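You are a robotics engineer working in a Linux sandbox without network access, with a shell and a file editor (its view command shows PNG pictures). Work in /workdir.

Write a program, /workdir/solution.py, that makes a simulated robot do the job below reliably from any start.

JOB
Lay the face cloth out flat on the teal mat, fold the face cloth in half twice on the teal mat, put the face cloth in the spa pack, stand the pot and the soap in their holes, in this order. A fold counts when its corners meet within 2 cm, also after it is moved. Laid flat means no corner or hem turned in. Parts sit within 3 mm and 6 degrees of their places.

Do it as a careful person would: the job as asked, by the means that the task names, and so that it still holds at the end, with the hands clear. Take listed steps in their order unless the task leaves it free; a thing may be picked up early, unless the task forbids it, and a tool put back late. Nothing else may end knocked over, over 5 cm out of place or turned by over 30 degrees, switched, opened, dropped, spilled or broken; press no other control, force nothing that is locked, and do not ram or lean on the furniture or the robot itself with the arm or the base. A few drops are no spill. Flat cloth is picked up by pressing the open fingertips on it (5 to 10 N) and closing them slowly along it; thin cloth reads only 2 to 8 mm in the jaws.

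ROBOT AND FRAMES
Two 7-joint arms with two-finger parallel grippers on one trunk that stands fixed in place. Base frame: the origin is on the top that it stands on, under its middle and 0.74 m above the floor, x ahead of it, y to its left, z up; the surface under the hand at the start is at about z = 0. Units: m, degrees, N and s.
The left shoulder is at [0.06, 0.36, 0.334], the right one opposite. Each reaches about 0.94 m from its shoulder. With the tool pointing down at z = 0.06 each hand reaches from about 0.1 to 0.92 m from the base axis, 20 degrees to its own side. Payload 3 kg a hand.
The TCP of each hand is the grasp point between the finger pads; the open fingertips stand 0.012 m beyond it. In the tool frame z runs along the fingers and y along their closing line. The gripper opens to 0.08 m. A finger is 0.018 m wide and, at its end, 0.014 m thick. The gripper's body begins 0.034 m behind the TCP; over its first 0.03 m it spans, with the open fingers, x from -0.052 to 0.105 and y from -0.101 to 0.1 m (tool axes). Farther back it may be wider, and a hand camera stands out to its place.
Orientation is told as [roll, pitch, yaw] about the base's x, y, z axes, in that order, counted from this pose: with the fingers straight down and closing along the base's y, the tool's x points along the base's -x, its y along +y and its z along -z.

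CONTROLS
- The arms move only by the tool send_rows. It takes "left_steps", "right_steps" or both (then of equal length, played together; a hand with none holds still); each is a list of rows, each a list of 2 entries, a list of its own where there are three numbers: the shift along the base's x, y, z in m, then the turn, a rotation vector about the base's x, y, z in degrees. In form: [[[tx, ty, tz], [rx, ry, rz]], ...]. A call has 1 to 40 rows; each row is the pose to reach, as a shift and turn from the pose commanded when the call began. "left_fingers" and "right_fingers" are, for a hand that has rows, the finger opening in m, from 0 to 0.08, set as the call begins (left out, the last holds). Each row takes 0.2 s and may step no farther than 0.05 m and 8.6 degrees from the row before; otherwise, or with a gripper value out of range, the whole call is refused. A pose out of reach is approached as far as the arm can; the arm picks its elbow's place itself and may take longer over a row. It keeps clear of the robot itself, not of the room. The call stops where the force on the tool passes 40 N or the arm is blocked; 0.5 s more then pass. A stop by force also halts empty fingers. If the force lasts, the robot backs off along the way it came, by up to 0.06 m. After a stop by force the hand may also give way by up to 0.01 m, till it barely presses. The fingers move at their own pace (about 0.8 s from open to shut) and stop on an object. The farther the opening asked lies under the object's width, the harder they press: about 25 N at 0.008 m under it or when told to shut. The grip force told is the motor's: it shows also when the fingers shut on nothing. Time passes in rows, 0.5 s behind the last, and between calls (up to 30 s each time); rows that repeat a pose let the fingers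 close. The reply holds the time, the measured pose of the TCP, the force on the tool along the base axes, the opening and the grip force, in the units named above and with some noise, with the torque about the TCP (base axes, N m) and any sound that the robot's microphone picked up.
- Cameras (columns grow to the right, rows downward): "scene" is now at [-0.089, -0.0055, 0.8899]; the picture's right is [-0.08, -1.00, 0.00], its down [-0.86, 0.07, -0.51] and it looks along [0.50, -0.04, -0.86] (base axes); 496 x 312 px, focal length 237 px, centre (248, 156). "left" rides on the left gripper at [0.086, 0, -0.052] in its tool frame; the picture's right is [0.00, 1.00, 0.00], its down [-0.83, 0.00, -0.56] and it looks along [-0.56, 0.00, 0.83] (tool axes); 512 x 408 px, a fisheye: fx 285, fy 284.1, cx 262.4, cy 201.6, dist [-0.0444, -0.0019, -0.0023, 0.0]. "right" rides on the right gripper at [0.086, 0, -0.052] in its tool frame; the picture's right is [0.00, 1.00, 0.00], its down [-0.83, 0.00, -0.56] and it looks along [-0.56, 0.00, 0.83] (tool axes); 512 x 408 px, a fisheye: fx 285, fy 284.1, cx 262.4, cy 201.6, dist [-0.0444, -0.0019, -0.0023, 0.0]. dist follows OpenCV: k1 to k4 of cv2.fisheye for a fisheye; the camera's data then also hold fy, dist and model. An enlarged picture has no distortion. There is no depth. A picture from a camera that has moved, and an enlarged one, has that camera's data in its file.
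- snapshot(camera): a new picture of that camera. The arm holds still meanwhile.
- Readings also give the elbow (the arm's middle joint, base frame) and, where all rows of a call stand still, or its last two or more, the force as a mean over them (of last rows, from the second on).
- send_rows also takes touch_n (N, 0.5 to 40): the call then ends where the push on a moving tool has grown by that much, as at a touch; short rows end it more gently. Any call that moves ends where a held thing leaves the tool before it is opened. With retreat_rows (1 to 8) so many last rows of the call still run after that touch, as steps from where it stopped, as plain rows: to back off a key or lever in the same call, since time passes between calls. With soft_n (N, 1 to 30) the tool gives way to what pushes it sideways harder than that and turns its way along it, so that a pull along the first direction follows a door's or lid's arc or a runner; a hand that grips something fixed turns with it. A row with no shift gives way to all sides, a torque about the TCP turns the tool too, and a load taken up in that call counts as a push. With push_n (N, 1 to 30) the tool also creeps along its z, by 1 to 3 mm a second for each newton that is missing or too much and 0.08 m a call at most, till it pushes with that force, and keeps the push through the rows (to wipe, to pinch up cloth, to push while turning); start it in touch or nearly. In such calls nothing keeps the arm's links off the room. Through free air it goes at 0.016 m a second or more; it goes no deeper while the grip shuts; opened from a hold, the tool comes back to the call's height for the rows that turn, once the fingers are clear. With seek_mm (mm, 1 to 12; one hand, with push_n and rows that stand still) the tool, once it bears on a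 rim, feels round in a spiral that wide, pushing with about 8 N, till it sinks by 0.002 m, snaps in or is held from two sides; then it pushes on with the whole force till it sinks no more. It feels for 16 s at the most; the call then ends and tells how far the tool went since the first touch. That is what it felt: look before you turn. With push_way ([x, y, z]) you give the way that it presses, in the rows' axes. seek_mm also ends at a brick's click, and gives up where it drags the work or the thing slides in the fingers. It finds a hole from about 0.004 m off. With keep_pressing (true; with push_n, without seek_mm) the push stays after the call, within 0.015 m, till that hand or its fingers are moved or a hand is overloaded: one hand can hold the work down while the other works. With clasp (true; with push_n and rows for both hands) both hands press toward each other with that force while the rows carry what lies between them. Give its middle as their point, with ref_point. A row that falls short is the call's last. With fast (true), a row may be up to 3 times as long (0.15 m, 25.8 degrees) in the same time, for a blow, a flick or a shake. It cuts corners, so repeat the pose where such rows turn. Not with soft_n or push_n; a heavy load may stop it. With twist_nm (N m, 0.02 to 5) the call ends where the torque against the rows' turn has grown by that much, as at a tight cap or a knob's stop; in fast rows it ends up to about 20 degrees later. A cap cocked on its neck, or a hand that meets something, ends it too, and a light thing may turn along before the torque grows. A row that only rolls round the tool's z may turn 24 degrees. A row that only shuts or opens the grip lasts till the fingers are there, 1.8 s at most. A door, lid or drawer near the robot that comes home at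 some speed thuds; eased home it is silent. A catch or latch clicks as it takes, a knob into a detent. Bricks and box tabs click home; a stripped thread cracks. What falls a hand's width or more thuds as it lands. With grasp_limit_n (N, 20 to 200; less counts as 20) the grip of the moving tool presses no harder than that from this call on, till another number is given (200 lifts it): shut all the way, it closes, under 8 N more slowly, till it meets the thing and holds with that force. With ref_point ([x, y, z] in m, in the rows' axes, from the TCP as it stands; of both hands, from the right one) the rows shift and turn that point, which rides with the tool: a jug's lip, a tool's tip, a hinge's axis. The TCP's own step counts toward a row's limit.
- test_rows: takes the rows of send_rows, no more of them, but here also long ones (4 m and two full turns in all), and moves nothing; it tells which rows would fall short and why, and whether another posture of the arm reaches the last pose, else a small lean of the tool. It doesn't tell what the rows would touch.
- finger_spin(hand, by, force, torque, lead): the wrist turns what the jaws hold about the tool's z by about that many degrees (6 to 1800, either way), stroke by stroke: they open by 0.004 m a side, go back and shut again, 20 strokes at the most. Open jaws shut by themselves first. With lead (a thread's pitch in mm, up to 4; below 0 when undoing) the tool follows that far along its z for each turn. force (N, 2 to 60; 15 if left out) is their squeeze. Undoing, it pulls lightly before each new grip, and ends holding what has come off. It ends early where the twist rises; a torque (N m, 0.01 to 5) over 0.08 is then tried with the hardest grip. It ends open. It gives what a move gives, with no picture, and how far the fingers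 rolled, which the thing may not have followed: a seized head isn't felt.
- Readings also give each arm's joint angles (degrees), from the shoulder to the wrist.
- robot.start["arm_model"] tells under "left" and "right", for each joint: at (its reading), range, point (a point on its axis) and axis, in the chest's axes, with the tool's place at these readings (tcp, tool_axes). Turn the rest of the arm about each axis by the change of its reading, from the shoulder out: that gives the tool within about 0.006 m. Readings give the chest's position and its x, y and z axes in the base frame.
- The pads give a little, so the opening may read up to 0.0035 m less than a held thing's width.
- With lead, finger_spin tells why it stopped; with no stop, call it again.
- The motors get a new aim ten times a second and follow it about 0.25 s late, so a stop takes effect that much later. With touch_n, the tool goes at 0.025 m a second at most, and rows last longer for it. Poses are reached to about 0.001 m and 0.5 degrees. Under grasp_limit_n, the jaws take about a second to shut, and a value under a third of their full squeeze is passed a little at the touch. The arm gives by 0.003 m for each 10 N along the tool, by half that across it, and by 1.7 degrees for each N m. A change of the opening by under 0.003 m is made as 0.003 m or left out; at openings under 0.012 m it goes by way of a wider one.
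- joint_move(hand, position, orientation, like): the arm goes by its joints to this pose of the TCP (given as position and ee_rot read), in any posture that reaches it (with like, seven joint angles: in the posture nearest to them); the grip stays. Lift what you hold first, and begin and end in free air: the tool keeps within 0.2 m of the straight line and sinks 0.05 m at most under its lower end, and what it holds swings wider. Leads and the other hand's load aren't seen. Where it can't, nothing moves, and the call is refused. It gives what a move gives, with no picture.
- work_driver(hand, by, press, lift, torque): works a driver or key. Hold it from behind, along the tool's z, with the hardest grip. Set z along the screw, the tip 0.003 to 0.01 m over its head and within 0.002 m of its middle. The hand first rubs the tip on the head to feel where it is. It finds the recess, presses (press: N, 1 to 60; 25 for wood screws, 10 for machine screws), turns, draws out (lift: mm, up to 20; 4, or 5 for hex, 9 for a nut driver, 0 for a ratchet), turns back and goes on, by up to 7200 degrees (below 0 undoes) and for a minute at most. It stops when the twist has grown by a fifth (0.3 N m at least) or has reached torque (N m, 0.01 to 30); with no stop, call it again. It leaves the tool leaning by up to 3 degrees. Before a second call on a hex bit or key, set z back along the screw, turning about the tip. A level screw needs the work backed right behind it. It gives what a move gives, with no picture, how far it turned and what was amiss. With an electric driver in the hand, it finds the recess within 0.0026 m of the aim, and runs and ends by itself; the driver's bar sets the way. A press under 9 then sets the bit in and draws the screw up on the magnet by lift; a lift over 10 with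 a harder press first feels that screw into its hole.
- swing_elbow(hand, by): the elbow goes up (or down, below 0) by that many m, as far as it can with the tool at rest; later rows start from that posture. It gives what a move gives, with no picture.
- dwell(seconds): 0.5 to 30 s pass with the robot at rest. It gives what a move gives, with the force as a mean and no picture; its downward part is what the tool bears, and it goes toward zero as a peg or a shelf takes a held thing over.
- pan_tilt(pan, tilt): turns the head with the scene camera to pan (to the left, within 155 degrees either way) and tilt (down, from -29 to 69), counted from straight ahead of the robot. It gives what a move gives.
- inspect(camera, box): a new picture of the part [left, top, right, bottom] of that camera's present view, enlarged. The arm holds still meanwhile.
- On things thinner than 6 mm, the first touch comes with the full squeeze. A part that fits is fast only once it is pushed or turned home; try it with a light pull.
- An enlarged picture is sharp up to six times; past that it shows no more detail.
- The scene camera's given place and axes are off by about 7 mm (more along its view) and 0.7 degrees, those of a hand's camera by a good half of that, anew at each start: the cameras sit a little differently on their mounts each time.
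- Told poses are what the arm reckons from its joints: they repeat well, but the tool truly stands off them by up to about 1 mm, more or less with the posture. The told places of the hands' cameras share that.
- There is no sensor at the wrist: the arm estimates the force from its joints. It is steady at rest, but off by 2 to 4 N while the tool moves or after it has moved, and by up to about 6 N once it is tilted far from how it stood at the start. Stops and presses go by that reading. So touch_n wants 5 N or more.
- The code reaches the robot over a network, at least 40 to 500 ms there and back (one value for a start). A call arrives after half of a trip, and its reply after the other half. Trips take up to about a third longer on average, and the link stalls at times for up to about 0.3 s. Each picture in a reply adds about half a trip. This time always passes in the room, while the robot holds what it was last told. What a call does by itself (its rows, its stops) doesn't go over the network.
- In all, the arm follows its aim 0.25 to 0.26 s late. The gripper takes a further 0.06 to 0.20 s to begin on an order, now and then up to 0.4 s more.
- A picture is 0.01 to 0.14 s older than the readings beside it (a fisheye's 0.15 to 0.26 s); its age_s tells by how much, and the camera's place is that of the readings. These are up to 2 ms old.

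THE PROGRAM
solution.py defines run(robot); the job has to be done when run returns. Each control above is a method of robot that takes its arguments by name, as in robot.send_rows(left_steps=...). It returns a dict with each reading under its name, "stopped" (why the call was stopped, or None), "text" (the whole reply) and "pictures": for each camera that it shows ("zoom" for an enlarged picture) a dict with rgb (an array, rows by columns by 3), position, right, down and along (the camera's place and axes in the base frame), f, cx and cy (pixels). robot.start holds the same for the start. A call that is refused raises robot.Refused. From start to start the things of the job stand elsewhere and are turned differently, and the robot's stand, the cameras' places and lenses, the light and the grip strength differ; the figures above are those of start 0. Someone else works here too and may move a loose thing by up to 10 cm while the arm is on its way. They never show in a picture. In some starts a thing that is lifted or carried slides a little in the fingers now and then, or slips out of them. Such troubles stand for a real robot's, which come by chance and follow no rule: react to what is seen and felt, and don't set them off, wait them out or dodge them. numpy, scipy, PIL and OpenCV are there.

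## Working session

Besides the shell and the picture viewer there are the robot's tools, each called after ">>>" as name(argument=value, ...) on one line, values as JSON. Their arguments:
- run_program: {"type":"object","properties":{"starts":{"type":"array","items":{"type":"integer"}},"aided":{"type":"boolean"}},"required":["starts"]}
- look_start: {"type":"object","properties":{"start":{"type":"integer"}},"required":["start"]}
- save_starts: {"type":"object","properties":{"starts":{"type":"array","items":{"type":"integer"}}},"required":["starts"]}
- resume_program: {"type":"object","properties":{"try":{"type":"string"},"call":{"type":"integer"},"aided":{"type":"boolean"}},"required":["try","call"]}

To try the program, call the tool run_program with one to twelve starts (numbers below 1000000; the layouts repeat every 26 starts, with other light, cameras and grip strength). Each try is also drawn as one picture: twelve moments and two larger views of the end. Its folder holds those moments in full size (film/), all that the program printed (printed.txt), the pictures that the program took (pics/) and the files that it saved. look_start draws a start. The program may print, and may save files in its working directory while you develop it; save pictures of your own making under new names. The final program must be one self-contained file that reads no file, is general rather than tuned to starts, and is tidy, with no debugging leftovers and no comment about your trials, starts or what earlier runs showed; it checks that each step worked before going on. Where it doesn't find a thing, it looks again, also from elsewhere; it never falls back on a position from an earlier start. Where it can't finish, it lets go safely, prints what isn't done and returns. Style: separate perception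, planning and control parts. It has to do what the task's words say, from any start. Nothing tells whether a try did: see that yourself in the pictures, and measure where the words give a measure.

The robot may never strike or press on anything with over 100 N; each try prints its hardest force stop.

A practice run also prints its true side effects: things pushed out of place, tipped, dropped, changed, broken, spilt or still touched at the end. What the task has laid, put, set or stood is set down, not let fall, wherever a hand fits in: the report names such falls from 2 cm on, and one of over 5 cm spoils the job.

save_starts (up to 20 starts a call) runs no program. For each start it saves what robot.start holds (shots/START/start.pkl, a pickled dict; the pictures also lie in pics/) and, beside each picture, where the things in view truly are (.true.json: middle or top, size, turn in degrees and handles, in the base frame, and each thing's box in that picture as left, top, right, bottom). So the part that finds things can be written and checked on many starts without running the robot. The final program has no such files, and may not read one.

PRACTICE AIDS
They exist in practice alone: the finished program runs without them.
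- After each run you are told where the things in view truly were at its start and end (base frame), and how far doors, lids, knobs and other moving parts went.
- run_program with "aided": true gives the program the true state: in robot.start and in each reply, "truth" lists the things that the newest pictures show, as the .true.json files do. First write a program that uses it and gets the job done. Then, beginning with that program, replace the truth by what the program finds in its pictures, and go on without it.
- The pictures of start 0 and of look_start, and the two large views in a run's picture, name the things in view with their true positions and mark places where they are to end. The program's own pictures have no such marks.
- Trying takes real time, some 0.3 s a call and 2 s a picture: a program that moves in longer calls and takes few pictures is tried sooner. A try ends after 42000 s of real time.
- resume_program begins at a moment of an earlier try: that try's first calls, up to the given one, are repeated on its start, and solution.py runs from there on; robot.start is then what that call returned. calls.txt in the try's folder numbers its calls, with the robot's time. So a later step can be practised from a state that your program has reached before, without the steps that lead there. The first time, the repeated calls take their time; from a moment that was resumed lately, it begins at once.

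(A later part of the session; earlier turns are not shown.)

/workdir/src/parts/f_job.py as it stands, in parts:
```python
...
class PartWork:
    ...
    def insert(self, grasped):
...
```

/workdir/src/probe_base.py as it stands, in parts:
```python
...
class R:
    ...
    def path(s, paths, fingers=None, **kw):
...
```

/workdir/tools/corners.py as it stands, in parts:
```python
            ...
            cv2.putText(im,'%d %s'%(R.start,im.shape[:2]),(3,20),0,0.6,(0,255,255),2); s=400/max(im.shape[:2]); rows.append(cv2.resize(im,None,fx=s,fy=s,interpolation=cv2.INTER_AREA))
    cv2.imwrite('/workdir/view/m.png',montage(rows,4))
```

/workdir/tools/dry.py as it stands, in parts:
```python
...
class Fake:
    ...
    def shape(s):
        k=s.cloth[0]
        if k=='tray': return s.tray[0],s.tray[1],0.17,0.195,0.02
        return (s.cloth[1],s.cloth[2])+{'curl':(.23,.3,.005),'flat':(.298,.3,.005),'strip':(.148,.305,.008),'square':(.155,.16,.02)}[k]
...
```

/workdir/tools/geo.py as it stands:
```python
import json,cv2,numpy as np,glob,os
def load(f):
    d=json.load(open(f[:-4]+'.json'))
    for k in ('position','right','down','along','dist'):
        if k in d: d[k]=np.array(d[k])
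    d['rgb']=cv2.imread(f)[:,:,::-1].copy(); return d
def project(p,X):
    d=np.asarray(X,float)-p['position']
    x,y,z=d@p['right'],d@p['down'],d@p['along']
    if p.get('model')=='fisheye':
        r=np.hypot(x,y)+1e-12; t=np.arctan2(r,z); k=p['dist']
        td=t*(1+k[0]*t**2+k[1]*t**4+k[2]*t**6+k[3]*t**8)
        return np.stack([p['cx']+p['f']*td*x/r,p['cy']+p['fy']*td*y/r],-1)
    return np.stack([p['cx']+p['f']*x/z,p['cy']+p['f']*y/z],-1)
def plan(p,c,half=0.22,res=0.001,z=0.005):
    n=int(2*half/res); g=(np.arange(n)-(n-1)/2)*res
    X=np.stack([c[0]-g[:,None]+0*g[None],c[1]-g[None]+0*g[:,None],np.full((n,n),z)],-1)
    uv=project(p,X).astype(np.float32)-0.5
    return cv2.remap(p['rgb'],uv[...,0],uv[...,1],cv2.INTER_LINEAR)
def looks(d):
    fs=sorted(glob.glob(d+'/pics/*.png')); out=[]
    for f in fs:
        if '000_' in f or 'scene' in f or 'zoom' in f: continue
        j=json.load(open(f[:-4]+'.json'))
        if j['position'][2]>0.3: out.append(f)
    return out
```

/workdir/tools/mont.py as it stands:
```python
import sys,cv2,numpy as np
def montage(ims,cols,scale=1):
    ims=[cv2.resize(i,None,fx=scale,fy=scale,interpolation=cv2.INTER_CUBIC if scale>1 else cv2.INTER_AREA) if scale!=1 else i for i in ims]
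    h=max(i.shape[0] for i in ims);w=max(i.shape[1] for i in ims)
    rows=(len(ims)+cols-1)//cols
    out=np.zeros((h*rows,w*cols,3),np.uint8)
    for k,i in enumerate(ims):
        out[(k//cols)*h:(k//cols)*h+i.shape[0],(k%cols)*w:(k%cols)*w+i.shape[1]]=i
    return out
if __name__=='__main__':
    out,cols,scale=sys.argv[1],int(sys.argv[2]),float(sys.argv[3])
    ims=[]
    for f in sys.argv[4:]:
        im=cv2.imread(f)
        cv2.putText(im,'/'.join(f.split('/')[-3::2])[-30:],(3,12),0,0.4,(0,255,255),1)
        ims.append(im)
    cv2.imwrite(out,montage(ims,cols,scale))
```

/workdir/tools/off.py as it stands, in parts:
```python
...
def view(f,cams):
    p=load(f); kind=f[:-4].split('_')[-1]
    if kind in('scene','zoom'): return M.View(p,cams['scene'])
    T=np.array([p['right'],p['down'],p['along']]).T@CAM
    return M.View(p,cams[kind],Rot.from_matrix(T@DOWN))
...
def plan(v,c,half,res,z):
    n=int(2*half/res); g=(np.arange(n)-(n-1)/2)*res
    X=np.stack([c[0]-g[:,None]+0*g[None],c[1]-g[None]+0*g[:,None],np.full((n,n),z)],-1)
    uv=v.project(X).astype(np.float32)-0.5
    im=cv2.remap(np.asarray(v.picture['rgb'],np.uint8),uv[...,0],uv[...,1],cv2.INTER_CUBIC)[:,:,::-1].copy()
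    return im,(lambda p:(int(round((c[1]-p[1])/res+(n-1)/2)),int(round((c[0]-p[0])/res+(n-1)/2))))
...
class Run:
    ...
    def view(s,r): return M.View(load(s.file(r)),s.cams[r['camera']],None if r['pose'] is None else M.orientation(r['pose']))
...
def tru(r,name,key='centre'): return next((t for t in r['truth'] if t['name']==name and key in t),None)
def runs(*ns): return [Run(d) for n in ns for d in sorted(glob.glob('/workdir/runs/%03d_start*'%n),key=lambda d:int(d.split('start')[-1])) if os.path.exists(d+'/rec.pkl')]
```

```bash
cd /workdir; grep -n -i "lean" src/parts31/*.py src/parts32/*.py src/x31.py src/x32.py | head -40; cat tools/off.py; cat tools/dry.py | head -120; nproc; free -g
```

```text
src/parts31/d_plan.py:38:def abreast(middle, gap, z, line=90.0, lean=0.0):
src/parts31/d_plan.py:41:    return {'left': pose(middle + half, z, line - 180, roll=lean), 'right': pose(middle - half, z, line, roll=-lean)}
src/parts31/d_plan.py:204:def first_fold(outline, corners, site, biases, lean):
src/parts31/d_plan.py:207:    The hands lean as the hems touch down, so that the half that is to lie below hangs a little lower."""
src/parts31/d_plan.py:217:    stations = ((0.19, 0.175, lean), (0.16, 0.15, lean), (0.11, 0.108, lean), (0.03, 0.041, 0), (0, 0.026, 0))
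src/parts31/d_plan.py:218:    hung, *lay = [abreast(crease + X * (ahead - 0.0002 * tilt), gap, z - 0.0001 * tilt, lean=tilt) for ahead, z, tilt in stations]
src/parts31/e_arms.py:287:        for lean in (0, 0.055):
src/parts31/e_arms.py:288:            self.arms.travel({hand: overhead(frame.world(stack.tip(side) + np.array([1, side]) * (lean - 0.005)),
src/parts31/f_job.py:201:    def fold_once(self, outline, corners, biases, lean):
src/parts31/f_job.py:202:        grip, lift, lay = first_fold(outline, corners, self.site, biases, lean)
src/parts32/e_arms.py:287:        for lean in (0, 0.055):
src/parts32/e_arms.py:288:            self.arms.travel({hand: overhead(frame.world(stack.tip(side) + np.array([1, side]) * (lean - 0.005)),
src/x31.py:30:            biases = (-0.003, 0.0035); lean = (30, 45, 60)[k % 3]
src/x31.py:31:            say('VAR fold1', name, 'skew seen', mm(skew(flat[1])), 'true', mm(skew(c[:, :2])), 'lean', lean)
src/x31.py:32:            strip = self.fold_once(*flat, biases[::side], lean)
src/x31.py:34:            say('STR %s lean %d top %2d side %d moving %s still %s' % (name, lean, true('face cloth')['top_z'] * 1000, side, mm(e[side] * (1, side)), mm(e[-side] * (1, side))))
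"""Offline helpers: load the program's parts and saved pictures."""
import sys,glob,json,os,types,numpy as np,cv2
sys.path.insert(0,'/workdir/tools')
from geo import load
from mont import montage
from scipy.spatial.transform import Rotation as Rot
M=types.ModuleType('M'); sys.modules['M']=M
exec(compile(''.join(open(f).read() for f in sorted(glob.glob('/workdir/src/parts/[a-y]_*.py'))),'main','exec'),M.__dict__)
CAM=np.array([[0,1,0],[-0.829,0,-0.559],[-0.559,0,0.829]]); DOWN=np.diag([-1.,1,-1])
def view(f,cams):
    p=load(f); kind=f[:-4].split('_')[-1]
    if kind in('scene','zoom'): return M.View(p,cams['scene'])
    T=np.array([p['right'],p['down'],p['along']]).T@CAM
    return M.View(p,cams[kind],Rot.from_matrix(T@DOWN))
def cams(): return {k:M.Camera() for k in('scene','left','right')}
def truth(s,n,k='centre'):
    return next((t for t in json.load(open(f'/workdir/shots/{s%26}/pics/000_scene.true.json'))['things'] if t['name']==n and k in t),None)
def plan(v,c,half,res,z):
    n=int(2*half/res); g=(np.arange(n)-(n-1)/2)*res
    X=np.stack([c[0]-g[:,None]+0*g[None],c[1]-g[None]+0*g[:,None],np.full((n,n),z)],-1)
    uv=v.project(X).astype(np.float32)-0.5
    im=cv2.remap(np.asarray(v.picture['rgb'],np.uint8),uv[...,0],uv[...,1],cv2.INTER_CUBIC)[:,:,::-1].copy()
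    return im,(lambda p:(int(round((c[1]-p[1])/res+(n-1)/2)),int(round((c[0]-p[0])/res+(n-1)/2))))
import pickle
class Run:
    """A try made with the development wrapper."""
    def __init__(s,d):
        s.d=d if d.startswith('/') else '/workdir/runs/'+d; s.start=int(s.d.split('start')[-1]); R=pickle.load(open(s.d+'/rec.pkl','rb')); s.rec=R['rec']; s.notes=R.get('notes')
        s.cams={k:M.Camera(c,m) for k,(c,m) in R['cams'].items()}; s.log=open(s.d+'/log.txt').read().split('\n')
        fs=sorted((f for f in glob.glob(s.d+'/pics/*.png') if not os.path.basename(f).startswith('000_')),key=lambda f:int(os.path.basename(f).split('_')[0]))
        if 'VAR 0' in s.log[0]: fs=fs[-len(s.rec):]
        for r,f in zip(s.rec,fs):
            assert f[:-4].split('_')[-1]==('zoom' if r['control']=='inspect' else r['camera']),(f,r['n'],r['camera'])
            r['file']=f
    def file(s,r): return r['file']
    def view(s,r): return M.View(load(s.file(r)),s.cams[r['camera']],None if r['pose'] is None else M.orientation(r['pose']))
    def at(s,n): return next(r for r in s.rec if r['n']==n)
    def lines(s,pat):
        import re; return [(int(l[:4]),l) for l in s.log if re.search(pat,l) and l[:4].strip().isdigit()]
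def tru(r,name,key='centre'): return next((t for t in r['truth'] if t['name']==name and key in t),None)
def runs(*ns): return [Run(d) for n in ns for d in sorted(glob.glob('/workdir/runs/%03d_start*'%n),key=lambda d:int(d.split('start')[-1])) if os.path.exists(d+'/rec.pkl')]
"""Dry run of solution.py against a fake robot with a crude renderer (catches python errors and refused rows)."""
import sys,os,pickle,json,runpy,numpy as np,cv2
from scipy.spatial.transform import Rotation as Rot
st=sys.argv[1]; FAIL=float(os.environ.get('FAIL',0)); rng=np.random.default_rng(int(os.environ.get('SEED',0)))
U=lambda a:np.array([np.cos(np.radians(a)),np.sin(np.radians(a))])
CAM=np.array([[0,1,0],[-0.829,0,-0.559],[-0.559,0,0.829]]); DOWN=np.diag([-1.,1,-1]); H=('left','right')
def loc(P,c,yaw): d=P-c; return d@U(yaw),d@U(yaw+90)
def box(P,c,yaw,sx,sy): a,b=loc(P,c,yaw); return (abs(a)<sx/2)&(abs(b)<sy/2)
class Fake:
    class Refused(Exception): pass
    def __init__(s):
        s.start=pickle.load(open('/workdir/shots/%d/start.pkl'%(int(st)%26),'rb'))
        T=json.load(open('/workdir/shots/%d/pics/000_scene.true.json'%(int(st)%26)))['things']
        g=lambda n,k='centre':next(([np.array(t[k][:2]),t.get('yaw',0),0.0] for t in T if t['name']==n and k in t),None)
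        s.mat=g('teal mat','top'); s.tray=g('face cloth tray') or [g('face cloth')[0],90,0]; s.pack=g('spa pack'); s.pot=g('night cream pot'); s.soap=g('boxed soap')
        s.cloth=['tray']; s.held={}; s.s=dict(s.start,stopped=None,text='',pictures={}); s.n=0; s.rays={}; s.w={}
    def shape(s):
        k=s.cloth[0]
        if k=='tray': return s.tray[0],s.tray[1],0.17,0.195,0.02
        return (s.cloth[1],s.cloth[2])+{'curl':(.23,.3,.005),'flat':(.298,.3,.005),'strip':(.148,.305,.008),'square':(.155,.16,.02)}[k]
    def render(s,p):
        h,w=p['rgb'].shape[:2]; key=(w,p['f'])
        if key not in s.rays:
            u,v=np.meshgrid(np.arange(w)+.5-p['cx'],np.arange(h)+.5-p['cy']); x,y=u/p['f'],v/p.get('fy',p['f'])
            if p.get('model')=='fisheye':
                td=np.hypot(x,y)+1e-9; t=td.copy()
                for _ in range(8): t=td/(1+sum(k*t**(2*i+2) for i,k in enumerate(p['dist'])))
                s.rays[key]=np.stack([np.sin(t)*x/td,np.sin(t)*y/td,np.cos(t)],-1)
            else: s.rays[key]=np.stack([x,y,np.ones_like(x)],-1)
        D=s.rays[key]@np.array([p['right'],p['down'],p['along']]); o=np.array(p['position']); S=(D[...,:2]/np.maximum(-D[...,2:],1e-3)).astype(np.float32)
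        im=np.full((h,w,3),150.); P=lambda z:o[:2]+S*(o[2]-z)
        im[box(P(0),s.mat[0],0,.39,.39)]=(40,95,100); L=[]
        pc,py=s.pack[:2]; hp=pc+U(py)*.1033-U(py+90)*.0516; hs=pc+U(py)*.1033+U(py+90)*.036
        holes=lambda Q:(np.linalg.norm(Q-hp,axis=-1)<.0195)|box(Q,hs,py,.037,.089)
        L+=[(.004,lambda Q:box(Q,pc,py,.286,.212),(215,210,200)),(.002,lambda Q:box(Q,*s.tray[:2],.19,.21),(150,148,145))]
        for z in(.008,.012,.017,.022): L.append((z,lambda Q:box(Q,pc+U(py)*.103,py,.074,.2)&~holes(Q),(30,75,80)))
        for z in(0,.007,.014,.021,.028,.035): L.append((z,lambda Q:box(Q,pc,py,.286,.212)&~box(Q,pc,py,.276,.202),(70,105,55)))
        L.append((.039,lambda Q:box(Q,*s.tray[:2],.19,.21)&~box(Q,*s.tray[:2],.182,.202),(225,222,220)))
        if 'cloth' not in s.held.values() or s.cloth[0]=='tray': c=s.shape(); L.append((c[4],lambda Q:box(Q,*c[:4]),(200,130,140)))
        for dz in(0,.008,.016,.023,.027,.032): L.append((s.pot[2]+dz,lambda Q:np.linalg.norm(Q-s.pot[0],axis=-1)<.0175,(50,50,110) if dz>.02 else (220,220,220)))
        for dz in(0,.004,.009,.013,.018,.022,.027): L.append((s.soap[2]+dz,lambda Q:box(Q,*s.soap[:2],.033,.085),(200,165,60)))
        for z,f,col in sorted(L,key=lambda l:l[0]): im[f(P(z))]=col
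        return cv2.GaussianBlur(im,(0,0),0.6).astype(np.uint8)
    def snapshot(s,camera):
        s.n+=1; p=dict(s.start['pictures'][camera])
        if camera in H:
            T=Rot.from_euler('xyz',s.s[camera+'_ee_rot'],degrees=True).as_matrix()@DOWN; A=CAM@T.T
            p.update(position=np.array(s.s[camera+'_position'])+T@[.086,0,-.052],right=A[0],down=A[1],along=A[2])
        p['rgb']=s.render(p)
        if os.environ.get('SAVE'): cv2.imwrite('%03d.png'%s.n,p['rgb'][...,::-1])
        c=s.shape(); k=s.cloth[0]; L={'strip':[(.07,-.15),(.08,-.152),(.08,.148),(.07,.15)],'square':[(.07,-.07),(.08,-.07),(.08,-.09),(.07,-.07)]}.get(k,[(-.15,-.15),(.15,-.15),(.15,.15),(-.15,.15)])
        T=[dict(name='face cloth',centre=[*c[0],0],own_corners=[[*(c[0]+l),.005] for l in L],top_z=.02,lies_open={'strip':.5,'square':.28}.get(k,1))]
        return dict(s.s,pictures={camera:p},stopped=None,truth=T)
    def inspect(s,camera,box):
        assert all(isinstance(b,int) for b in box) and box[0]<box[2] and box[1]<box[3]
        r=s.snapshot(camera); return dict(r,pictures={'zoom':r['pictures'][camera]})
    def test_rows(s,**k): json.dumps(k); s.n+=1; return dict(stopped=None,text='left hand would fall short' if rng.random()<FAIL else 'every row is in reach',pictures={})
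    def send_rows(s,**k):
        s.n+=1; s.s=dict(s.s,stopped=None); L=set(); json.dumps(k); rel=[]
        for h in H:
            if h+'_steps' not in k: assert h+'_fingers' not in k; continue
            R=k[h+'_steps']; assert 1<=len(R)<=40; L.add(len(R)); p,q=np.zeros(3),Rot.identity(); p0=np.array(s.s[h+'_position'])
            f=k.get(h+'_fingers')
            if f is not None:
                s.last=f or getattr(s,'last',.08)
                assert 0<=f<=0.08; s.s[h+'_width']=f; s.s[h+'_grip_force']=20 if f==0 else 0
                if f>0 and h in s.held: rel.append((h,s.held.pop(h),p0))
                if f==0 and h in s.held: s.s[h+'_width']=s.w[h]
                elif f==0 and p0[2]<0.045 and rng.random()>FAIL:
                    n=next((n for n in('pot','soap') if np.linalg.norm(getattr(s,n)[0]-p0[:2])<.01),'cloth'); s.held[h]=n
                    s.s[h+'_width']={'pot':.0336,'soap':.0326}.get(n) or {'strip':.009 if s.last>.045 else .004,'square':.016 if s.last>.065 else .009}.get(s.cloth[0],.004); s.w=dict(getattr(s,'w',{}),**{h:s.s[h+'_width']}); s.at=p0
            for a,b in R:
                b=Rot.from_rotvec(b,degrees=True); assert np.linalg.norm(a-p)<=0.05 and np.degrees((b*q.inv()).magnitude())<=8.6,(a,p); p,q=np.array(a),b
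            p1=p+p0
            if 'touch_n' in k and h not in s.held:
                for n,ht in(('pot',.032),('soap',.027)):
                    t=getattr(s,n)
                    if s.s[h+'_width']<.01 and np.linalg.norm(t[0]-p1[:2])<.01 and p1[2]<t[2]+ht+.012: p1[2]=t[2]+ht+.012; s.s['stopped']='touch'
            if abs(p0[2]-.028)<.002 and abs(p1[2]-.028)<.002 and len(R)>2 and h not in s.held and f is None and np.linalg.norm(p)>.005: s.tray[0]=s.tray[0]+np.array(R[-2][0][:2])-R[0][0][:2]
            assert p1[2]>0.008,p1
            s.s[h+'_position']=list(p1); e=(q*Rot.from_euler('xyz',s.s[h+'_ee_rot'],degrees=True)).as_euler('xyz',degrees=True); s.s[h+'_ee_rot']=list(e)
            if s.held.get(h) in('pot','soap'):
                setattr(s,s.held[h],[p1[:2],e[2]+90,max(p1[2]-.0275,0)])
                if rng.random()<FAIL/2: getattr(s,s.held.pop(h))[2]=0; s.s[h+'_width']=0; s.s['stopped']='the held thing left the tool'
            elif h in s.held and rng.random()<FAIL/8: s.held.pop(h); s.s[h+'_width']=0; s.s['stopped']='the held thing left the tool'; s.cloth=['curl',s.mat[0],20]
        for h,n,p0 in rel[:1]:
            if n!='cloth': getattr(s,n)[2]=.008 if box(p0[:2],*s.pack[:2],.28,.21) else 0; continue
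            c=s.cloth; site=np.array([.5,s.mat[0][1]+.005])
            if np.linalg.norm(p0-s.at)<.01 or (len(rel)==2 and c[0]=='strip' and np.linalg.norm(p0[:2]-s.at[:2])<.3 and p0[2]<.03): continue
            if c[0]=='square' and s.w[h]<.012: s.cloth=['strip',site+[.015,0],0] if abs(p0[1]-site[1])>.085 and p0[2]<.026 else c; continue
            if c[0]=='square' and p0[1]<s.mat[0][1]+.19 and p0[2]<.035: s.cloth=['square',p0[:2],0]; continue
            if len(rel)==2: s.cloth=['curl',site,0] if c[0]=='tray' else ['strip',site+[.015,0],0] if c[0]=='flat' and p0[2]<.03 else ['flat',site,2]
            elif c[0]=='strip' and p0[2]<.048 and n=='cloth': s.cloth=['square',c[1]-[0,.075],0]
            elif c[0]=='square' and p0[1]>s.mat[0][1]+.19: s.cloth=['square',s.pack[0]-U(s.pack[1])*.038,s.pack[1]-90]
            else: s.cloth=['curl',site,35]
        assert len(L)==1; s.s['t']+=0.2*L.pop()+0.7
        return s.s
    def __getattr__(s,n):
        assert n in('pan_tilt','dwell','swing_elbow','joint_move'),n
        return lambda **k: s.s
os.makedirs('/tmp/dry_start'+st,exist_ok=True); os.chdir('/tmp/dry_start'+st)
f=Fake(); runpy.run_path('/workdir/solution.py')['run'](f); print('dry ok',f.n,round(f.s['t']),file=sys.stderr)
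2
               total        used        free      shared  buff/cache   available
Mem:               3           0           3           0           0           3
Swap:              0           0           0
```

```bash
cd /workdir; for r in 022 027 035; do echo $r; grep -h "END real" runs/${r}_start*/log.txt | awk '{printf "%s/%s(%.1f) ", $2,$5,$5/$2} END{print ""}'; done; sed -n 200,222p src/parts31/d_plan.py; cat src/x32.py | sed -n 1,80p
```

```text
022
567.2/2782(4.9) 626.2/4033(6.4) 765.9/5023(6.6) 849.0/5412(6.4) 754.8/4938(6.5) 1013.3/5594(5.5) 793.9/4747(6.0) 844.2/5707(6.8) 708.8/4961(7.0) 797.4/5294(6.6) 736.2/5190(7.0) 789.8/5503(7.0) 
027
541.8/3575(6.6) 532.2/3237(6.1) 705.2/4536(6.4) 636.2/4269(6.7) 516.7/3078(6.0) 607.6/3730(6.1) 763.6/5138(6.7) 658.8/4167(6.3) 611.1/3968(6.5) 532.2/3105(5.8) 523.9/3095(5.9) 741.1/4783(6.5) 
035
316.3/1864(5.9) 238.0/1441(6.1) 275.8/1681(6.1) 284.8/1815(6.4) 378.5/2159(5.7) 336.8/1915(5.7) 283.6/1992(7.0) 331.6/2077(6.3) 234.0/1259(5.4) 328.3/2074(6.3) 339.1/2041(6.0) 255.8/1569(6.1) 
    along = direction(left.sum(0) - right.sum(0))
    return np.mean([np.sign(b[0] - a[0]) * (a - b) @ along for a, b in (left, right)])


def first_fold(outline, corners, site, biases, lean):
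    """Lift the cloth by the middles of its side hems and lay it down double, the crease nearest.

    The hands lean as the hems touch down, so that the half that is to lie below hangs a little lower."""
    frame = square_frame(corners)
    local = frame.local(corners)
    grips = []
    for side, bias in zip((1, -1), biases):
        middle = frame.world(local[local[:, 1] * side > 0].mean(0) + (bias, -side * 0.018))
        out = frame.axes[1] * side
        grips.append(middle - out * max(0.012 - outline.reach(middle, out), 0))
    grip = Hold(*grips, X, True).waypoint
    gap, crease = length(grips[0] - grips[1]), site - X * 0.06
    stations = ((0.19, 0.175, lean), (0.16, 0.15, lean), (0.11, 0.108, lean), (0.03, 0.041, 0), (0, 0.026, 0))
    hung, *lay = [abreast(crease + X * (ahead - 0.0002 * tilt), gap, z - 0.0001 * tilt, lean=tilt) for ahead, z, tilt in stations]
    return grip, [at_height(grip, 0.10), at_height(grip, 0.17), hung], lay


def second_fold(strip, side, opening, back=0.06, over=0.004, short=0.015, drift=0.006):


# ---- experiment 32 ----
ClothWork.LAYS = 6
def own():
    t = true('face cloth')
    if not t: raise Setback('no truth')
    return np.array(t['own_corners'])
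def offsets(frame, side):
    q = own()[DEV['layers']]; d = (q[:, :2] - q[1, :2]) @ frame.axes.T * (1, -side)
    return q, d, max(length(a - b) for a in d for b in d)
def log_square(tag, frame, side):
    q, d, S = offsets(frame, side)
    say('LAY %-7s top %2d at %s x %s u %s z %s S %d' % (tag, true('face cloth')['top_z'] * 1000, mm(frame.local(q[1, :2]) * (1, -side)), mm(d[:, 0]), mm(d[:, 1]), mm(q[:, 2]), round(S * 1000)))
    return S
def log_strip(tag, frame, side):
    br, tr, tl, bl = own()[DEV['order']][:, :2]; M = frame.axes; e = {1: M @ (bl - tl), -1: M @ (br - tr)}
    say('STR %-7s %s top %2d side %d bottom %s moving %s still %s' % (tag, ''.join(map(str, DEV['order'])), true('face cloth')['top_z'] * 1000, side, mm(frame.local((bl + br) / 2) * (1, side)), mm(e[side] * (1, side)), mm(e[-side] * (1, side))))
    return e[side] * (1, side), e[-side] * (1, side)
def stroke(A, grip, z, vec, opening, log):
    hands = list(grip); DEV['tag'] = 'stroke'
    if max(length((A.pose(h) - grip[h])[:2]) + abs(A.pose(h)[3] - natural_yaw(h, grip[h][:2], grip[h][3])) / 200 for h in hands) > 0.16: A.travel(at_height(grip, z + 0.03), opening)
    else: A.move([at_least(A.where(hands), z + 0.035), at_height(grip, z + 0.035)], opening=opening)
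    f0 = [np.array(A.state[h + '_contact_force']) for h in hands]
    A.move([at_height(grip, z + 0.008), at_height(grip, z)], 0.012)
    f1 = [np.array(A.state[h + '_contact_force']) for h in hands]; z1 = [A.pose(h)[2] for h in hands]
    A.move([{h: g + (*vec, 0, 0, 0, 0) for h, g in at_height(grip, z).items()}], 0.005)
    say('   force', *['%s z%.1f down %s slid %s' % (h[0], zz * 1000, np.round(b - a, 1).tolist(), np.round(np.array(A.state[h + '_contact_force']) - a, 1).tolist()) for h, a, b, zz in zip(hands, f0, f1, z1)])
    A.call('snapshot', camera='left')
    if true('face cloth'): log('pressed')
    A.rise(hands, 0.04); A.look('left')
    return log('stroked')
def strip_strokes(self, strip, side, k):
    A, f = self.arms, strip.frame; log = lambda tag: log_strip(tag, f, side); mv, st = log('hang')
    if strip.outline.size[0] < 0.28 or max(length(mv), length(st)) > 0.05: raise Setback('strip spoilt')
    crease, hem = -strip.extent(0, -1, 0), strip.extent(0, 1, 0); line = nearest_turn(f.yaw + 90, 90, 180)
    for i in range(2):
        x = (mv[0] + st[0]) / 2
        if x > -4.5e-3 or x < -0.03: break
        z = ((0.0235, 0.020), (0.022, 0.017), (0.019, 0.022))[k % 3][i]; ahead = (0.03, 0.05)[(k // 3 + i) % 2]; d = -x + 0.005
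        say('VAR strip-x z', mm(z), 'ahead', mm(ahead), 'by', mm(d))
        mv, st = stroke(A, abreast(f.world((crease + ahead, 0)), 0.21, 0, line), z, -f.axes[0] * d, 0.0, log)
    for i in range(2):
        L = (mv[1] + st[1]) / 2
        if L > 0.009 or k // 6 == 1 and i: break
        z = ((0.0225, 0.019), (0.021, 0.017))[k % 2][i]; d = 0.013 - L + 0.003
        say('VAR strip-y z', mm(z), 'by', mm(d))
        mv, st = stroke(A, abreast(f.world((hem - 0.025, 0)), 0.22, 0, line), z, -f.axes[1] * side * d, 0.0, log)
    return self.see_strip(f.yaw)
def square_strokes(self, square, side, k, count, floor=0.0):
    A, f = self.arms, square.frame; log = lambda tag: log_square(tag, f, side); ax, au = f.axes[0], -f.axes[1] * side
    yaw = nearest_turn(f.yaw + 90, -90, 180)
    for i in range(count):
        if A.state['t'] > 470: break
        q, d, S = offsets(f, side); j = k * 2 + i; z = (0.037, 0.034, 0.031, 0.027)[(k + i) % 4] + floor
        if S > 0.12: break
        if q[2:, 2].max() > 0.04 + floor or d[3, 1] < -0.04:
            say('VAR uncurl z', mm(z + 0.004))
            stroke(A, {'left': pose(q[1, :2] - ax * 0.04 - au * 0.10, 0, yaw)}, z + 0.004, au * 0.09, 0.04, log)
        elif d[2, 1] > 0.009 and d[3, 1] > -0.012:
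            back = (0.095, 0.06)[j % 2]; say('VAR back z', mm(z + 0.003), 'inset', mm(back))
            stroke(A, {'left': pose(q[1, :2] - ax * 0.04 - au * back, 0, yaw)}, z + 0.003, -au * 0.016, 0.0, log)
        else:
            ix, iu, opening = ((0.025, 0.02, 0.0), (0.05, 0.025, 0.05), (0.025, 0.06, 0.0))[(k // 4 + i) % 3]; vec = ax * (0.0, 0.008)[j // 2 % 2] + au * 0.012
            say('VAR fwd z', mm(z), 'inset', mm([ix, iu]), 'open', mm(opening), 'vec', mm([vec @ ax, vec @ au]))
            stroke(A, {'left': pose(q[3, :2] - ax * ix - au * iu, 0, yaw)}, z, vec, opening, log)
def x_carry_out(self):
    k, A, LO = min(DEV['start'] % 26, 11), self.arms, self.lookout; way = -1
    try:
        flat = self.flatten(None)
        c = own(); d = (c[:, :2] - c[:, :2].mean(0)) * way; f = lambda a, b: int(np.argmax(d @ (a, b)))
        order = DEV['order'] = [f(-1, -1), f(1, -1), f(1, 1), f(-1, 1)]; name = ''.join(map(str, order))
        side = 1 if name in ('1230', '3012', '3210', '1032') else -1
        say('VAR fold1', name, 'skew seen', mm(skew(flat[1])), 'true', mm(skew(c[:, :2])))
        strip = self.fold_once(*flat, way, side)
        if k % 4 != 3: strip = strip_strokes(self, strip, side, k)
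        log_strip('final', strip.frame, side)
        DEV['layers'] = order[::side]
        square = self.fold_twice(strip, side, short=(0.022, 0.028)[k % 2]); log_square('turned', square.frame, side)
        LO.corners(square, {'left': -side}); A.look('left')
```

```bash
cd /workdir; for s in 159 162 163 165; do echo == $s; grep -E ">>|cloth area|SETBACK|pinch|stretched" runs/035_start$s/log.txt | cut -c1-190 | head -70; done
```

```text
== 159
   0    0.0 >> survey
  18   24.7 >> lay_from_tray
  42   77.1 pinch l [371, -334, 21] w3.8 g11
  51   94.2 pinch r [492, -242, 27] w8.0 g26
  54  101.9 stretched 270
  61  110.7 cloth area 0.503 corners [([606, -209], 85), ([684, -12], 130), ([667, 29], 95), ([414, 41], 81), ([467, -130], 124), ([501, -159], 129)]  TRUE open 0.54 top 40 c0-c3 [-169, 42, 
  61  110.7 >> lay_again
  67  120.0 pinch l [640, 6, 24] w4.3 g27 r [593, -182, 19] w8.8 g27
  69  126.4 stretched 276
  76  134.9 cloth area 0.557 corners [([548, -140], 110), ([666, -130], 103), ([638, 150], 89), ([395, 10], 82)]  TRUE open 0.59 top 35 c0-c3 [-179, -130, 0] c1-c2 [6, -105, 2]
  76  134.9 >> lay_again
  81  144.3 pinch l [621, 129, 19] w8.2 g20 r [643, -116, 16] w7.2 g20
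  83  150.1 stretched 296
  90  158.8 cloth area 0.549 corners [([653, -175], 90), ([655, 118], 92), ([608, 135], 63), ([410, 32], 81), ([506, -128], 126), ([541, -162], 96)]  TRUE open 0.57 top 36 c0-c3 [-192, -109,
  90  158.8 >> lay_again
  95  168.5 pinch l [634, 101, 17] w5.8 g21 r [633, -157, 17] w6.6 g16
 103  181.1 cloth area 0.579 corners [([648, -144], 79), ([658, 147], 135), ([632, 188], 82), ([387, 17], 79), ([503, -119], 125)]  TRUE open 0.60 top 35 c0-c3 [-245, -170, -2] c1-c2 [-42, -
 103  181.1 >> draw_out
 109  193.3 pinch l [638, 116, 19] w7.4 g24
 109  193.3 >> drape
 116  206.4 cloth area 0.440 corners [([646, -48], 64), ([509, 139], 82), ([310, 37], 97)]  TRUE open 0.48 top 38 c0-c3 [137, 76, 2] c1-c2 [127, -138, -35]
 116  206.4 >> lay_again
 130  233.9 pinch l [339, 27, 21] w6.6 g5 r [601, -45, 18] w3.8 g27
 131  238.3 SETBACK the fingers lost their hold
 133  242.6 >> drape
 140  255.2 cloth area 0.363 corners [([450, -63], 128), ([606, -50], 95), ([642, 51], 111), ([626, 90], 144), ([591, 121], 106), ([319, -18], 35)]  TRUE open 0.40 top 37 c0-c3 [-36, -100, -
 140  255.2 >> lay_again
 145  264.8 pinch l [588, 95, 22] w8.3 g27 r [369, -7, 19] w6.2 g16
 147  271.5 stretched 282
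 154  280.3 cloth area 0.653 corners [([585, -31], 92), ([449, 205], 86), ([329, 144], 108), ([329, -173], 53)]  TRUE open 0.69 top 29 sides [133, 285, 288, 272] mid [461, 17]
 154  280.3 SETBACK the cloth does not lie flat
== 162
   0    0.0 >> survey
  18   28.3 >> lay_from_tray
  33   55.2 pinch l [199, -277, 20] w4.3 g28
  40   72.6 SETBACK a pose is out of reach
  42   74.7 SETBACK a pose is out of reach
  42   74.7 >> unwind
  45   84.8 >> drape
  52   99.5 cloth area 0.382 corners [([569, -87], 98), ([649, 10], 96), ([588, 98], 118), ([343, 4], 118), ([367, -38], 61)]  TRUE open 0.43 top 43 c0-c3 [220, -11, 20] c1-c2 [69, 35, 1]
  52   99.5 >> lay_again
  66  126.8 pinch l [612, 20, 18] w7.0 g15 r [381, -1, 19] w6.6 g18
  68  135.5 stretched 292
  75  145.0 cloth area 0.414 corners [([686, -165], 43), ([672, 108], 76), ([497, 14], 112), ([491, -44], 127)]  TRUE open 0.44 top 40 c0-c3 [-115, 116, 0] c1-c2 [152, 55, 12]
  75  145.0 >> lay_again
  80  154.7 pinch l [653, 90, 21] w8.2 g19 r [647, -161, 19] w7.4 g24
  82  160.8 stretched 298
  89  169.8 cloth area 0.521 corners [([653, -187], 73), ([665, 141], 115), ([555, 190], 79), ([459, -66], 100)]  TRUE open 0.55 top 32 c0-c3 [-195, 131, 0] c1-c2 [46, 131, -6]
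  89  169.8 >> lay_again
  94  179.8 pinch l [643, 124, 18] w5.1 g28 r [636, -157, 16] w4.3 g28
  96  184.8 stretched 305
 103  194.1 cloth area 0.621 corners [([668, -180], 62), ([662, 150], 118), ([544, 200], 89), ([417, -52], 83)]  TRUE open 0.65 top 32 c0-c3 [-240, 136, -17] c1-c2 [32, 137, 6]
 103  194.1 >> lay_again
 109  204.2 pinch l [641, 132, 18] w4.7 g28 r [649, -144, 17] w6.6 g16
 111  209.5 stretched 305
 118  220.2 cloth area 0.620 corners [([688, -172], 39), ([665, 159], 114), ([538, 200], 87), ([427, -53], 82)]  TRUE open 0.65 top 32 c0-c3 [-248, 127, -16] c1-c2 [11, 137, 2]
 118  220.2 >> lay_again
 124  230.2 pinch l [643, 139, 18] w5.1 g28 r [659, -144, 16] w4.3 g17
 126  235.6 stretched 304
 133  246.7 cloth area 0.647 corners [([652, -157], 92), ([658, 162], 114), ([525, 203], 89), ([409, -53], 83)]  TRUE open 0.68 top 35 sides [233, 281, 135, 244] mid [519, 14]
 133  246.7 >> lay_again
 140  263.0 pinch l [637, 145, 18] w6.6 g6 r [633, -131, 17] w7.4 g15
 142  268.6 stretched 305
 149  279.2 cloth area 0.640 corners [([634, -203], 86), ([669, 128], 106), ([525, 187], 85), ([420, -94], 82)]  TRUE open 0.67 top 22 sides [237, 298, 111, 293] mid [528, -9]
 149  279.2 SETBACK the cloth does not lie flat
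== 163
   0    0.0 >> survey
  18   27.3 >> lay_from_tray
  40   79.0 pinch l [421, -315, 20] w4.2 g23
  57  111.9 pinch r [529, -271, 20] w5.1 g20
  60  120.9 stretched 275
  67  131.2 cloth area 0.496 corners [([589, -213], 84), ([676, 39], 124), ([608, 93], 78), ([424, 26], 82), ([529, -187], 88)]  TRUE open 0.51 top 49 c0-c3 [-185, -67, -1] c1-c2 [31, -112, 
  67  131.2 >> lay_again
  72  141.6 pinch l [652, 36, 17] w6.7 g15 r [526, -139, 19] w7.8 g22
  74  148.3 stretched 294
  81  157.6 cloth area 0.463 corners [([622, -164], 117), ([678, -119], 120), ([675, 125], 37), ([657, 139], 70), ([607, 161], 77), ([487, 25], 89), ([462, -79], 83)]  TRUE open 0.50 top 45 
  81  157.6 >> lay_again
  88  172.3 pinch l [622, 136, 16] w7.4 g5 r [489, -76, 16] w4.8 g13
  90  178.1 stretched 262
  97  188.1 cloth area 0.899 corners [([592, -134], 82), ([634, 153], 94), ([333, 138], 86), ([346, -160], 79)]  TRUE open 0.95 top 25 sides [297, 243, 288, 299] mid [478, -1]
  97  188.1 >> lay_again
 108  206.8 pinch l [613, 137, 16] w4.5 g14 r [582, -92, 20] w6.6 g23
 110  213.0 stretched 272
 117  223.8 cloth area 0.802 corners [([670, -152], 80), ([665, 98], 70), ([379, 74], 89), ([425, -223], 81)]  TRUE open 0.83 top 47 sides [297, 254, 250, 280] mid [534, -50]
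 117  223.8 >> lay_again
 124  240.0 pinch l [405, 61, 15] w4.5 g23 r [442, -204, 16] w7.2 g3
 125  243.5 SETBACK the fingers lost their hold
 127  247.5 >> drape
 134  259.7 cloth area 0.550 corners [([732, -44], 86), ([662, 81], 116), ([485, 98], 133), ([348, -33], 87), ([428, -70], 119)]  TRUE open 0.58 top 40 c0-c3 [167, 51, 0] c1-c2 [203, -50, -2
 134  259.7 >> draw_out
 142  279.1 pinch l [701, -37, 15] w7.7 g4
 142  279.1 >> drape
 149  293.1 cloth area 0.560 corners [([573, -108], 117), ([676, 44], 133), ([599, 137], 114), ([310, 8], 72)]  TRUE open 0.60 top 36 c0-c3 [-35, -1, 5] c1-c2 [-286, -28, 15]
 149  293.1 >> lay_again
 156  309.6 pinch l [345, 6, 16] w4.2 g23 r [566, -82, 18] w4.5 g23
 158  316.3 stretched 279
 165  327.2 cloth area 0.734 corners [([544, -196], 93), ([619, 92], 89), ([415, 152], 117), ([376, 138], 111), ([359, -151], 106)]  TRUE open 0.76 top 22 sides [99, 296, 206, 292] mid [512,
 165  327.2 SETBACK the cloth does not lie flat
== 165
   0    0.0 >> survey
  18   28.5 >> lay_from_tray
  40   81.2 pinch l [268, -282, 20] w4.1 g37
  49   99.2 pinch r [416, -253, 24] w3.8 g37
  52  107.0 stretched 256
  59  117.7 cloth area 0.797 corners [([627, -164], 93), ([633, 125], 91), ([370, 106], 84), ([417, -191], 86)]  TRUE open 0.82 top 33 sides [226, 298, 148, 265] mid [486, -27]
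  59  117.7 >> lay_again
  64  129.2 pinch l [614, 110, 18] w8.6 g38 r [607, -147, 20] w7.4 g26
  66  134.5 stretched 266
  73  145.4 cloth area 0.759 corners [([665, -152], 98), ([651, 141], 76), ([398, 112], 83), ([447, -186], 82)]  TRUE open 0.79 top 26 sides [223, 298, 147, 285] mid [514, -21]
  73  145.4 >> lay_again
  78  156.8 pinch l [421, 99, 16] w4.1 g37 r [467, -167, 16] w6.5 g26
  86  170.0 cloth area 0.950 corners [([649, -152], 92), ([614, 134], 103), ([350, 147], 87), ([349, -149], 87)]  TRUE open 0.99 top 21 sides [237, 299, 298, 286] mid [483, -7]
  86  170.0 >> lay_again
  93  186.3 pinch l [596, 115, 18] w7.0 g25 r [626, -138, 16] w6.2 g4
  95  192.3 stretched 265
 102  202.6 cloth area 0.903 corners [([652, -153], 84), ([652, 136], 104), ([399, 192], 80), ([358, -106], 88)]  TRUE open 0.93 top 21 sides [218, 303, 295, 287] mid [504, 16]
 102  202.6 >> lay_again
 109  218.8 pinch l [418, 172, 16] w5.5 g6 r [382, -93, 16] w5.8 g5
 111  223.5 SETBACK the fingers lost their hold
 113  228.4 >> drape
 114  231.3 SETBACK the fingers lost their hold
 119  238.1 cloth area 0.279 corners [([728, 81], 89), ([604, 81], 112), ([543, -63], 129), ([559, -95], 97)]  TRUE open 0.30 top 61 c0-c3 [-186, -149, 0] c1-c2 [11, 9, 11]
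 119  238.1 >> draw_out
 131  262.8 pinch l [696, 49, 22] w4.3 g37
 131  262.8 >> drape
 138  276.8 cloth area 0.294 corners [([502, -126], 95), ([559, -1], 79), ([461, 79], 67), ([326, -2], 111)]  TRUE open 0.32 top 56 c0-c3 [15, -63, 5] c1-c2 [-14, 10, -5]
 138  276.8 >> lay_again
 138  276.8 >> draw_out
 152  308.6 pinch l [515, -11, 22] w8.4 g29
 152  308.6 >> drape
 159  322.8 cloth area 0.395 corners [([549, -77], 85), ([666, -54], 82), ([664, -16], 114), ([334, -15], 120)]  TRUE open 0.43 top 41 c0-c3 [98, -109, -22] c1-c2 [160, -56, -17]
 159  322.8 SETBACK the cloth does not lie flat
```

```bash
cd /workdir; cat > tools/trans.py <<'EOF'
"""Flatten transitions of earlier tries."""
import sys,re; sys.path.insert(0,'/workdir/tools')
from off import *
def transitions(*ns):
    for R in runs(*ns):
        L=[(int(l[:4]),float(l[5:11]),l[12:]) for l in R.log if l[:4].strip().isdigit()]
        idx=[i for i,l in enumerate(L) if l[2].startswith('cloth area')]
        for a,b in zip(idx,idx[1:]):
            mid=L[a+1:b]; acts=[l[2][3:] for l in mid if l[2].startswith('>>')]
            if not acts or acts[0] not in('lay_again','draw_out'): continue
            recs=lambda n:[r for r in R.rec if r['n']<=n][-2:]
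            ra,rb=recs(L[a][0]),recs(L[b][0]); t=lambda rs:next((tru(r,'face cloth') for r in rs[::-1] if tru(r,'face cloth')),None)
            if t(ra) is None or t(rb) is None: continue
            p=next((l[2] for l in mid if l[2].startswith('pinch')),'')
            g=[(np.array(eval(m[0]))/1000,float(m[1]),float(m[2])) for m in re.findall(r'[lr] (\[.*?\]) w([-\d.]+) g([-\d]+)',p)]
            yield dict(R=R,n=L[a][0],ra=ra,rb=rb,ta=t(ra),tb=t(rb),acts=acts,grips=g,a0=float(L[a][2].split()[2]),a1=float(L[b][2].split()[2]),flat=' flat ' in L[b][2],
                       fail=[l[2] for l in mid if l[2].startswith('SETBACK')],dt=L[b][1]-L[a][1],stretched=any(l[2].startswith('stretched') for l in mid))
if __name__=='__main__':
    import collections
    T=list(transitions(22,26,27,28,29,30,31,32,34,35)); print(len(T)); G=collections.defaultdict(list)
    for t in T:
        c=np.array(t['ta']['own_corners'])[:,:2]
        if len(t['grips'])==2 and t['acts'][0]=='lay_again':
            d=[np.linalg.norm(c-g[0][:2],axis=1) for g in t['grips']]; i=[x.argmin() for x in d]; ok=[x.min()<0.05 for x in d]
            kind='adjacent' if all(ok) and (i[0]-i[1])%2 else 'diagonal' if all(ok) else 'one' if any(ok) else 'none'
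            if all(ok) and (i[0]-i[1])%2: kind+=' thin' if max(g[1] for g in t['grips'])<6 else ' thick'
            if t['fail']: kind='failed'
        else: kind='draw' if 'draw_out' in t['acts'] else 'nopinch'
        G[kind,min(int(t['a0']*5),4)].append(t)
    for k in sorted(G):
        v=G[k]; print('%-16s area %.1f n %3d  gain %+.2f  after %.2f  >.85 %.2f flat %.2f  dt %.0f'%(k[0],k[1]/5,len(v),np.mean([t['a1']-t['a0'] for t in v]),np.mean([t['a1'] for t in v]),np.mean([t['a1']>.85 for t in v]),np.mean([t['flat'] for t in v]),np.mean([t['dt'] for t in v])))
EOF
python3 tools/trans.py
```

```text
452
adjacent thick   area 0.2 n  11  gain +0.15  after 0.50  >.85 0.00 flat 0.00  dt 34
adjacent thick   area 0.4 n  34  gain +0.31  after 0.80  >.85 0.56 flat 0.35  dt 31
adjacent thick   area 0.6 n  36  gain +0.22  after 0.94  >.85 0.86 flat 0.75  dt 28
adjacent thick   area 0.8 n  14  gain +0.02  after 0.96  >.85 0.93 flat 0.71  dt 30
adjacent thin    area 0.2 n   3  gain +0.21  after 0.59  >.85 0.33 flat 0.00  dt 33
adjacent thin    area 0.4 n  17  gain +0.40  after 0.92  >.85 0.88 flat 0.53  dt 31
adjacent thin    area 0.6 n  44  gain +0.25  after 0.97  >.85 1.00 flat 0.89  dt 26
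adjacent thin    area 0.8 n  35  gain +0.07  after 0.97  >.85 1.00 flat 0.80  dt 27
diagonal         area 0.2 n   8  gain +0.16  after 0.51  >.85 0.00 flat 0.00  dt 33
diagonal         area 0.4 n  11  gain +0.20  after 0.66  >.85 0.27 flat 0.18  dt 30
diagonal         area 0.6 n   1  gain +0.26  after 0.94  >.85 1.00 flat 0.00  dt 37
draw             area 0.0 n  12  gain +0.13  after 0.31  >.85 0.00 flat 0.00  dt 26
draw             area 0.2 n  59  gain +0.09  after 0.35  >.85 0.00 flat 0.00  dt 30
draw             area 0.4 n  10  gain -0.09  after 0.44  >.85 0.00 flat 0.00  dt 31
failed           area 0.2 n   6  gain +0.04  after 0.37  >.85 0.00 flat 0.00  dt 40
failed           area 0.4 n  10  gain -0.13  after 0.40  >.85 0.00 flat 0.00  dt 41
failed           area 0.6 n   6  gain -0.35  after 0.35  >.85 0.00 flat 0.00  dt 38
failed           area 0.8 n   5  gain -0.46  after 0.43  >.85 0.00 flat 0.00  dt 37
none             area 0.2 n  11  gain +0.19  after 0.53  >.85 0.00 flat 0.00  dt 30
none             area 0.4 n  12  gain +0.10  after 0.58  >.85 0.00 flat 0.00  dt 28
none             area 0.6 n   7  gain +0.01  after 0.63  >.85 0.00 flat 0.00  dt 28
nopinch          area 0.2 n   2  gain +0.01  after 0.33  >.85 0.00 flat 0.00  dt 48
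nopinch          area 0.4 n   3  gain -0.03  after 0.40  >.85 0.00 flat 0.00  dt 42
nopinch          area 0.6 n   1  gain -0.04  after 0.76  >.85 0.00 flat 0.00  dt 41
one              area 0.2 n  36  gain +0.20  after 0.54  >.85 0.00 flat 0.00  dt 31
one              area 0.4 n  27  gain +0.17  after 0.66  >.85 0.04 flat 0.00  dt 31
one              area 0.6 n  29  gain +0.02  after 0.69  >.85 0.03 flat 0.03  dt 27
one              area 0.8 n   2  gain +0.03  after 0.84  >.85 0.50 flat 0.00  dt 35
```

```bash
cd /workdir; cat > /tmp/v.py <<'EOF'
import sys; sys.path.insert(0,'/workdir/tools')
from trans import *
T=list(transitions(22,26,27,28,29,30,31,32,34,35)); ims=[]
def kind(t):
    c=np.array(t['ta']['own_corners'])[:,:2]
    if len(t['grips'])!=2 or t['acts'][0]!='lay_again': return None
    d=[np.linalg.norm(c-g[0][:2],axis=1) for g in t['grips']]; i=[x.argmin() for x in d]; ok=[x.min()<0.05 for x in d]
    return 'adjacent' if all(ok) and (i[0]-i[1])%2 else 'diagonal' if all(ok) else 'one' if any(ok) else 'none'
lo,hi=float(sys.argv[1]),float(sys.argv[2])
for t in T:
    if kind(t) in('one','none') and lo<=t['a0']<hi:
        R=t['R']; q=np.array(t['ta']['own_corners']); c=np.array(t['ta']['centre'][:2]); vs=[R.view(r) for r in t['ra']]
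        a,px=plan(vs[0],c,0.22,0.0016,0.008); b,_=plan(vs[1],c,0.22,0.0016,0.008); n=a.shape[1]//2; im=np.hstack([a[:,:n],b[:,n:]])
        im=np.clip((im.astype(float)-30)*1.35,0,255).astype(np.uint8)
        for p in q: cv2.circle(im,px(p),4,(0,255,255) if p[2]>0.009 else (255,0,0),-1)
        for g in t['grips']: cv2.drawMarker(im,px(g[0]),(0,0,0),0,12,2); cv2.putText(im,'%.1f'%g[1],px(g[0]),0,0.4,(255,255,255),1)
        cv2.putText(im,'%s:%d %.2f>%.2f'%(R.d.split('/')[-1].replace('_start',' '),t['n'],t['a0'],t['a1']),(3,12),0,0.45,(0,255,255),1); ims.append(im)
print(len(ims)); cv2.imwrite('/workdir/view/m.png',montage(ims[-42:],7))
EOF
python3 /tmp/v.py 0.55 1
```

```text
46
```

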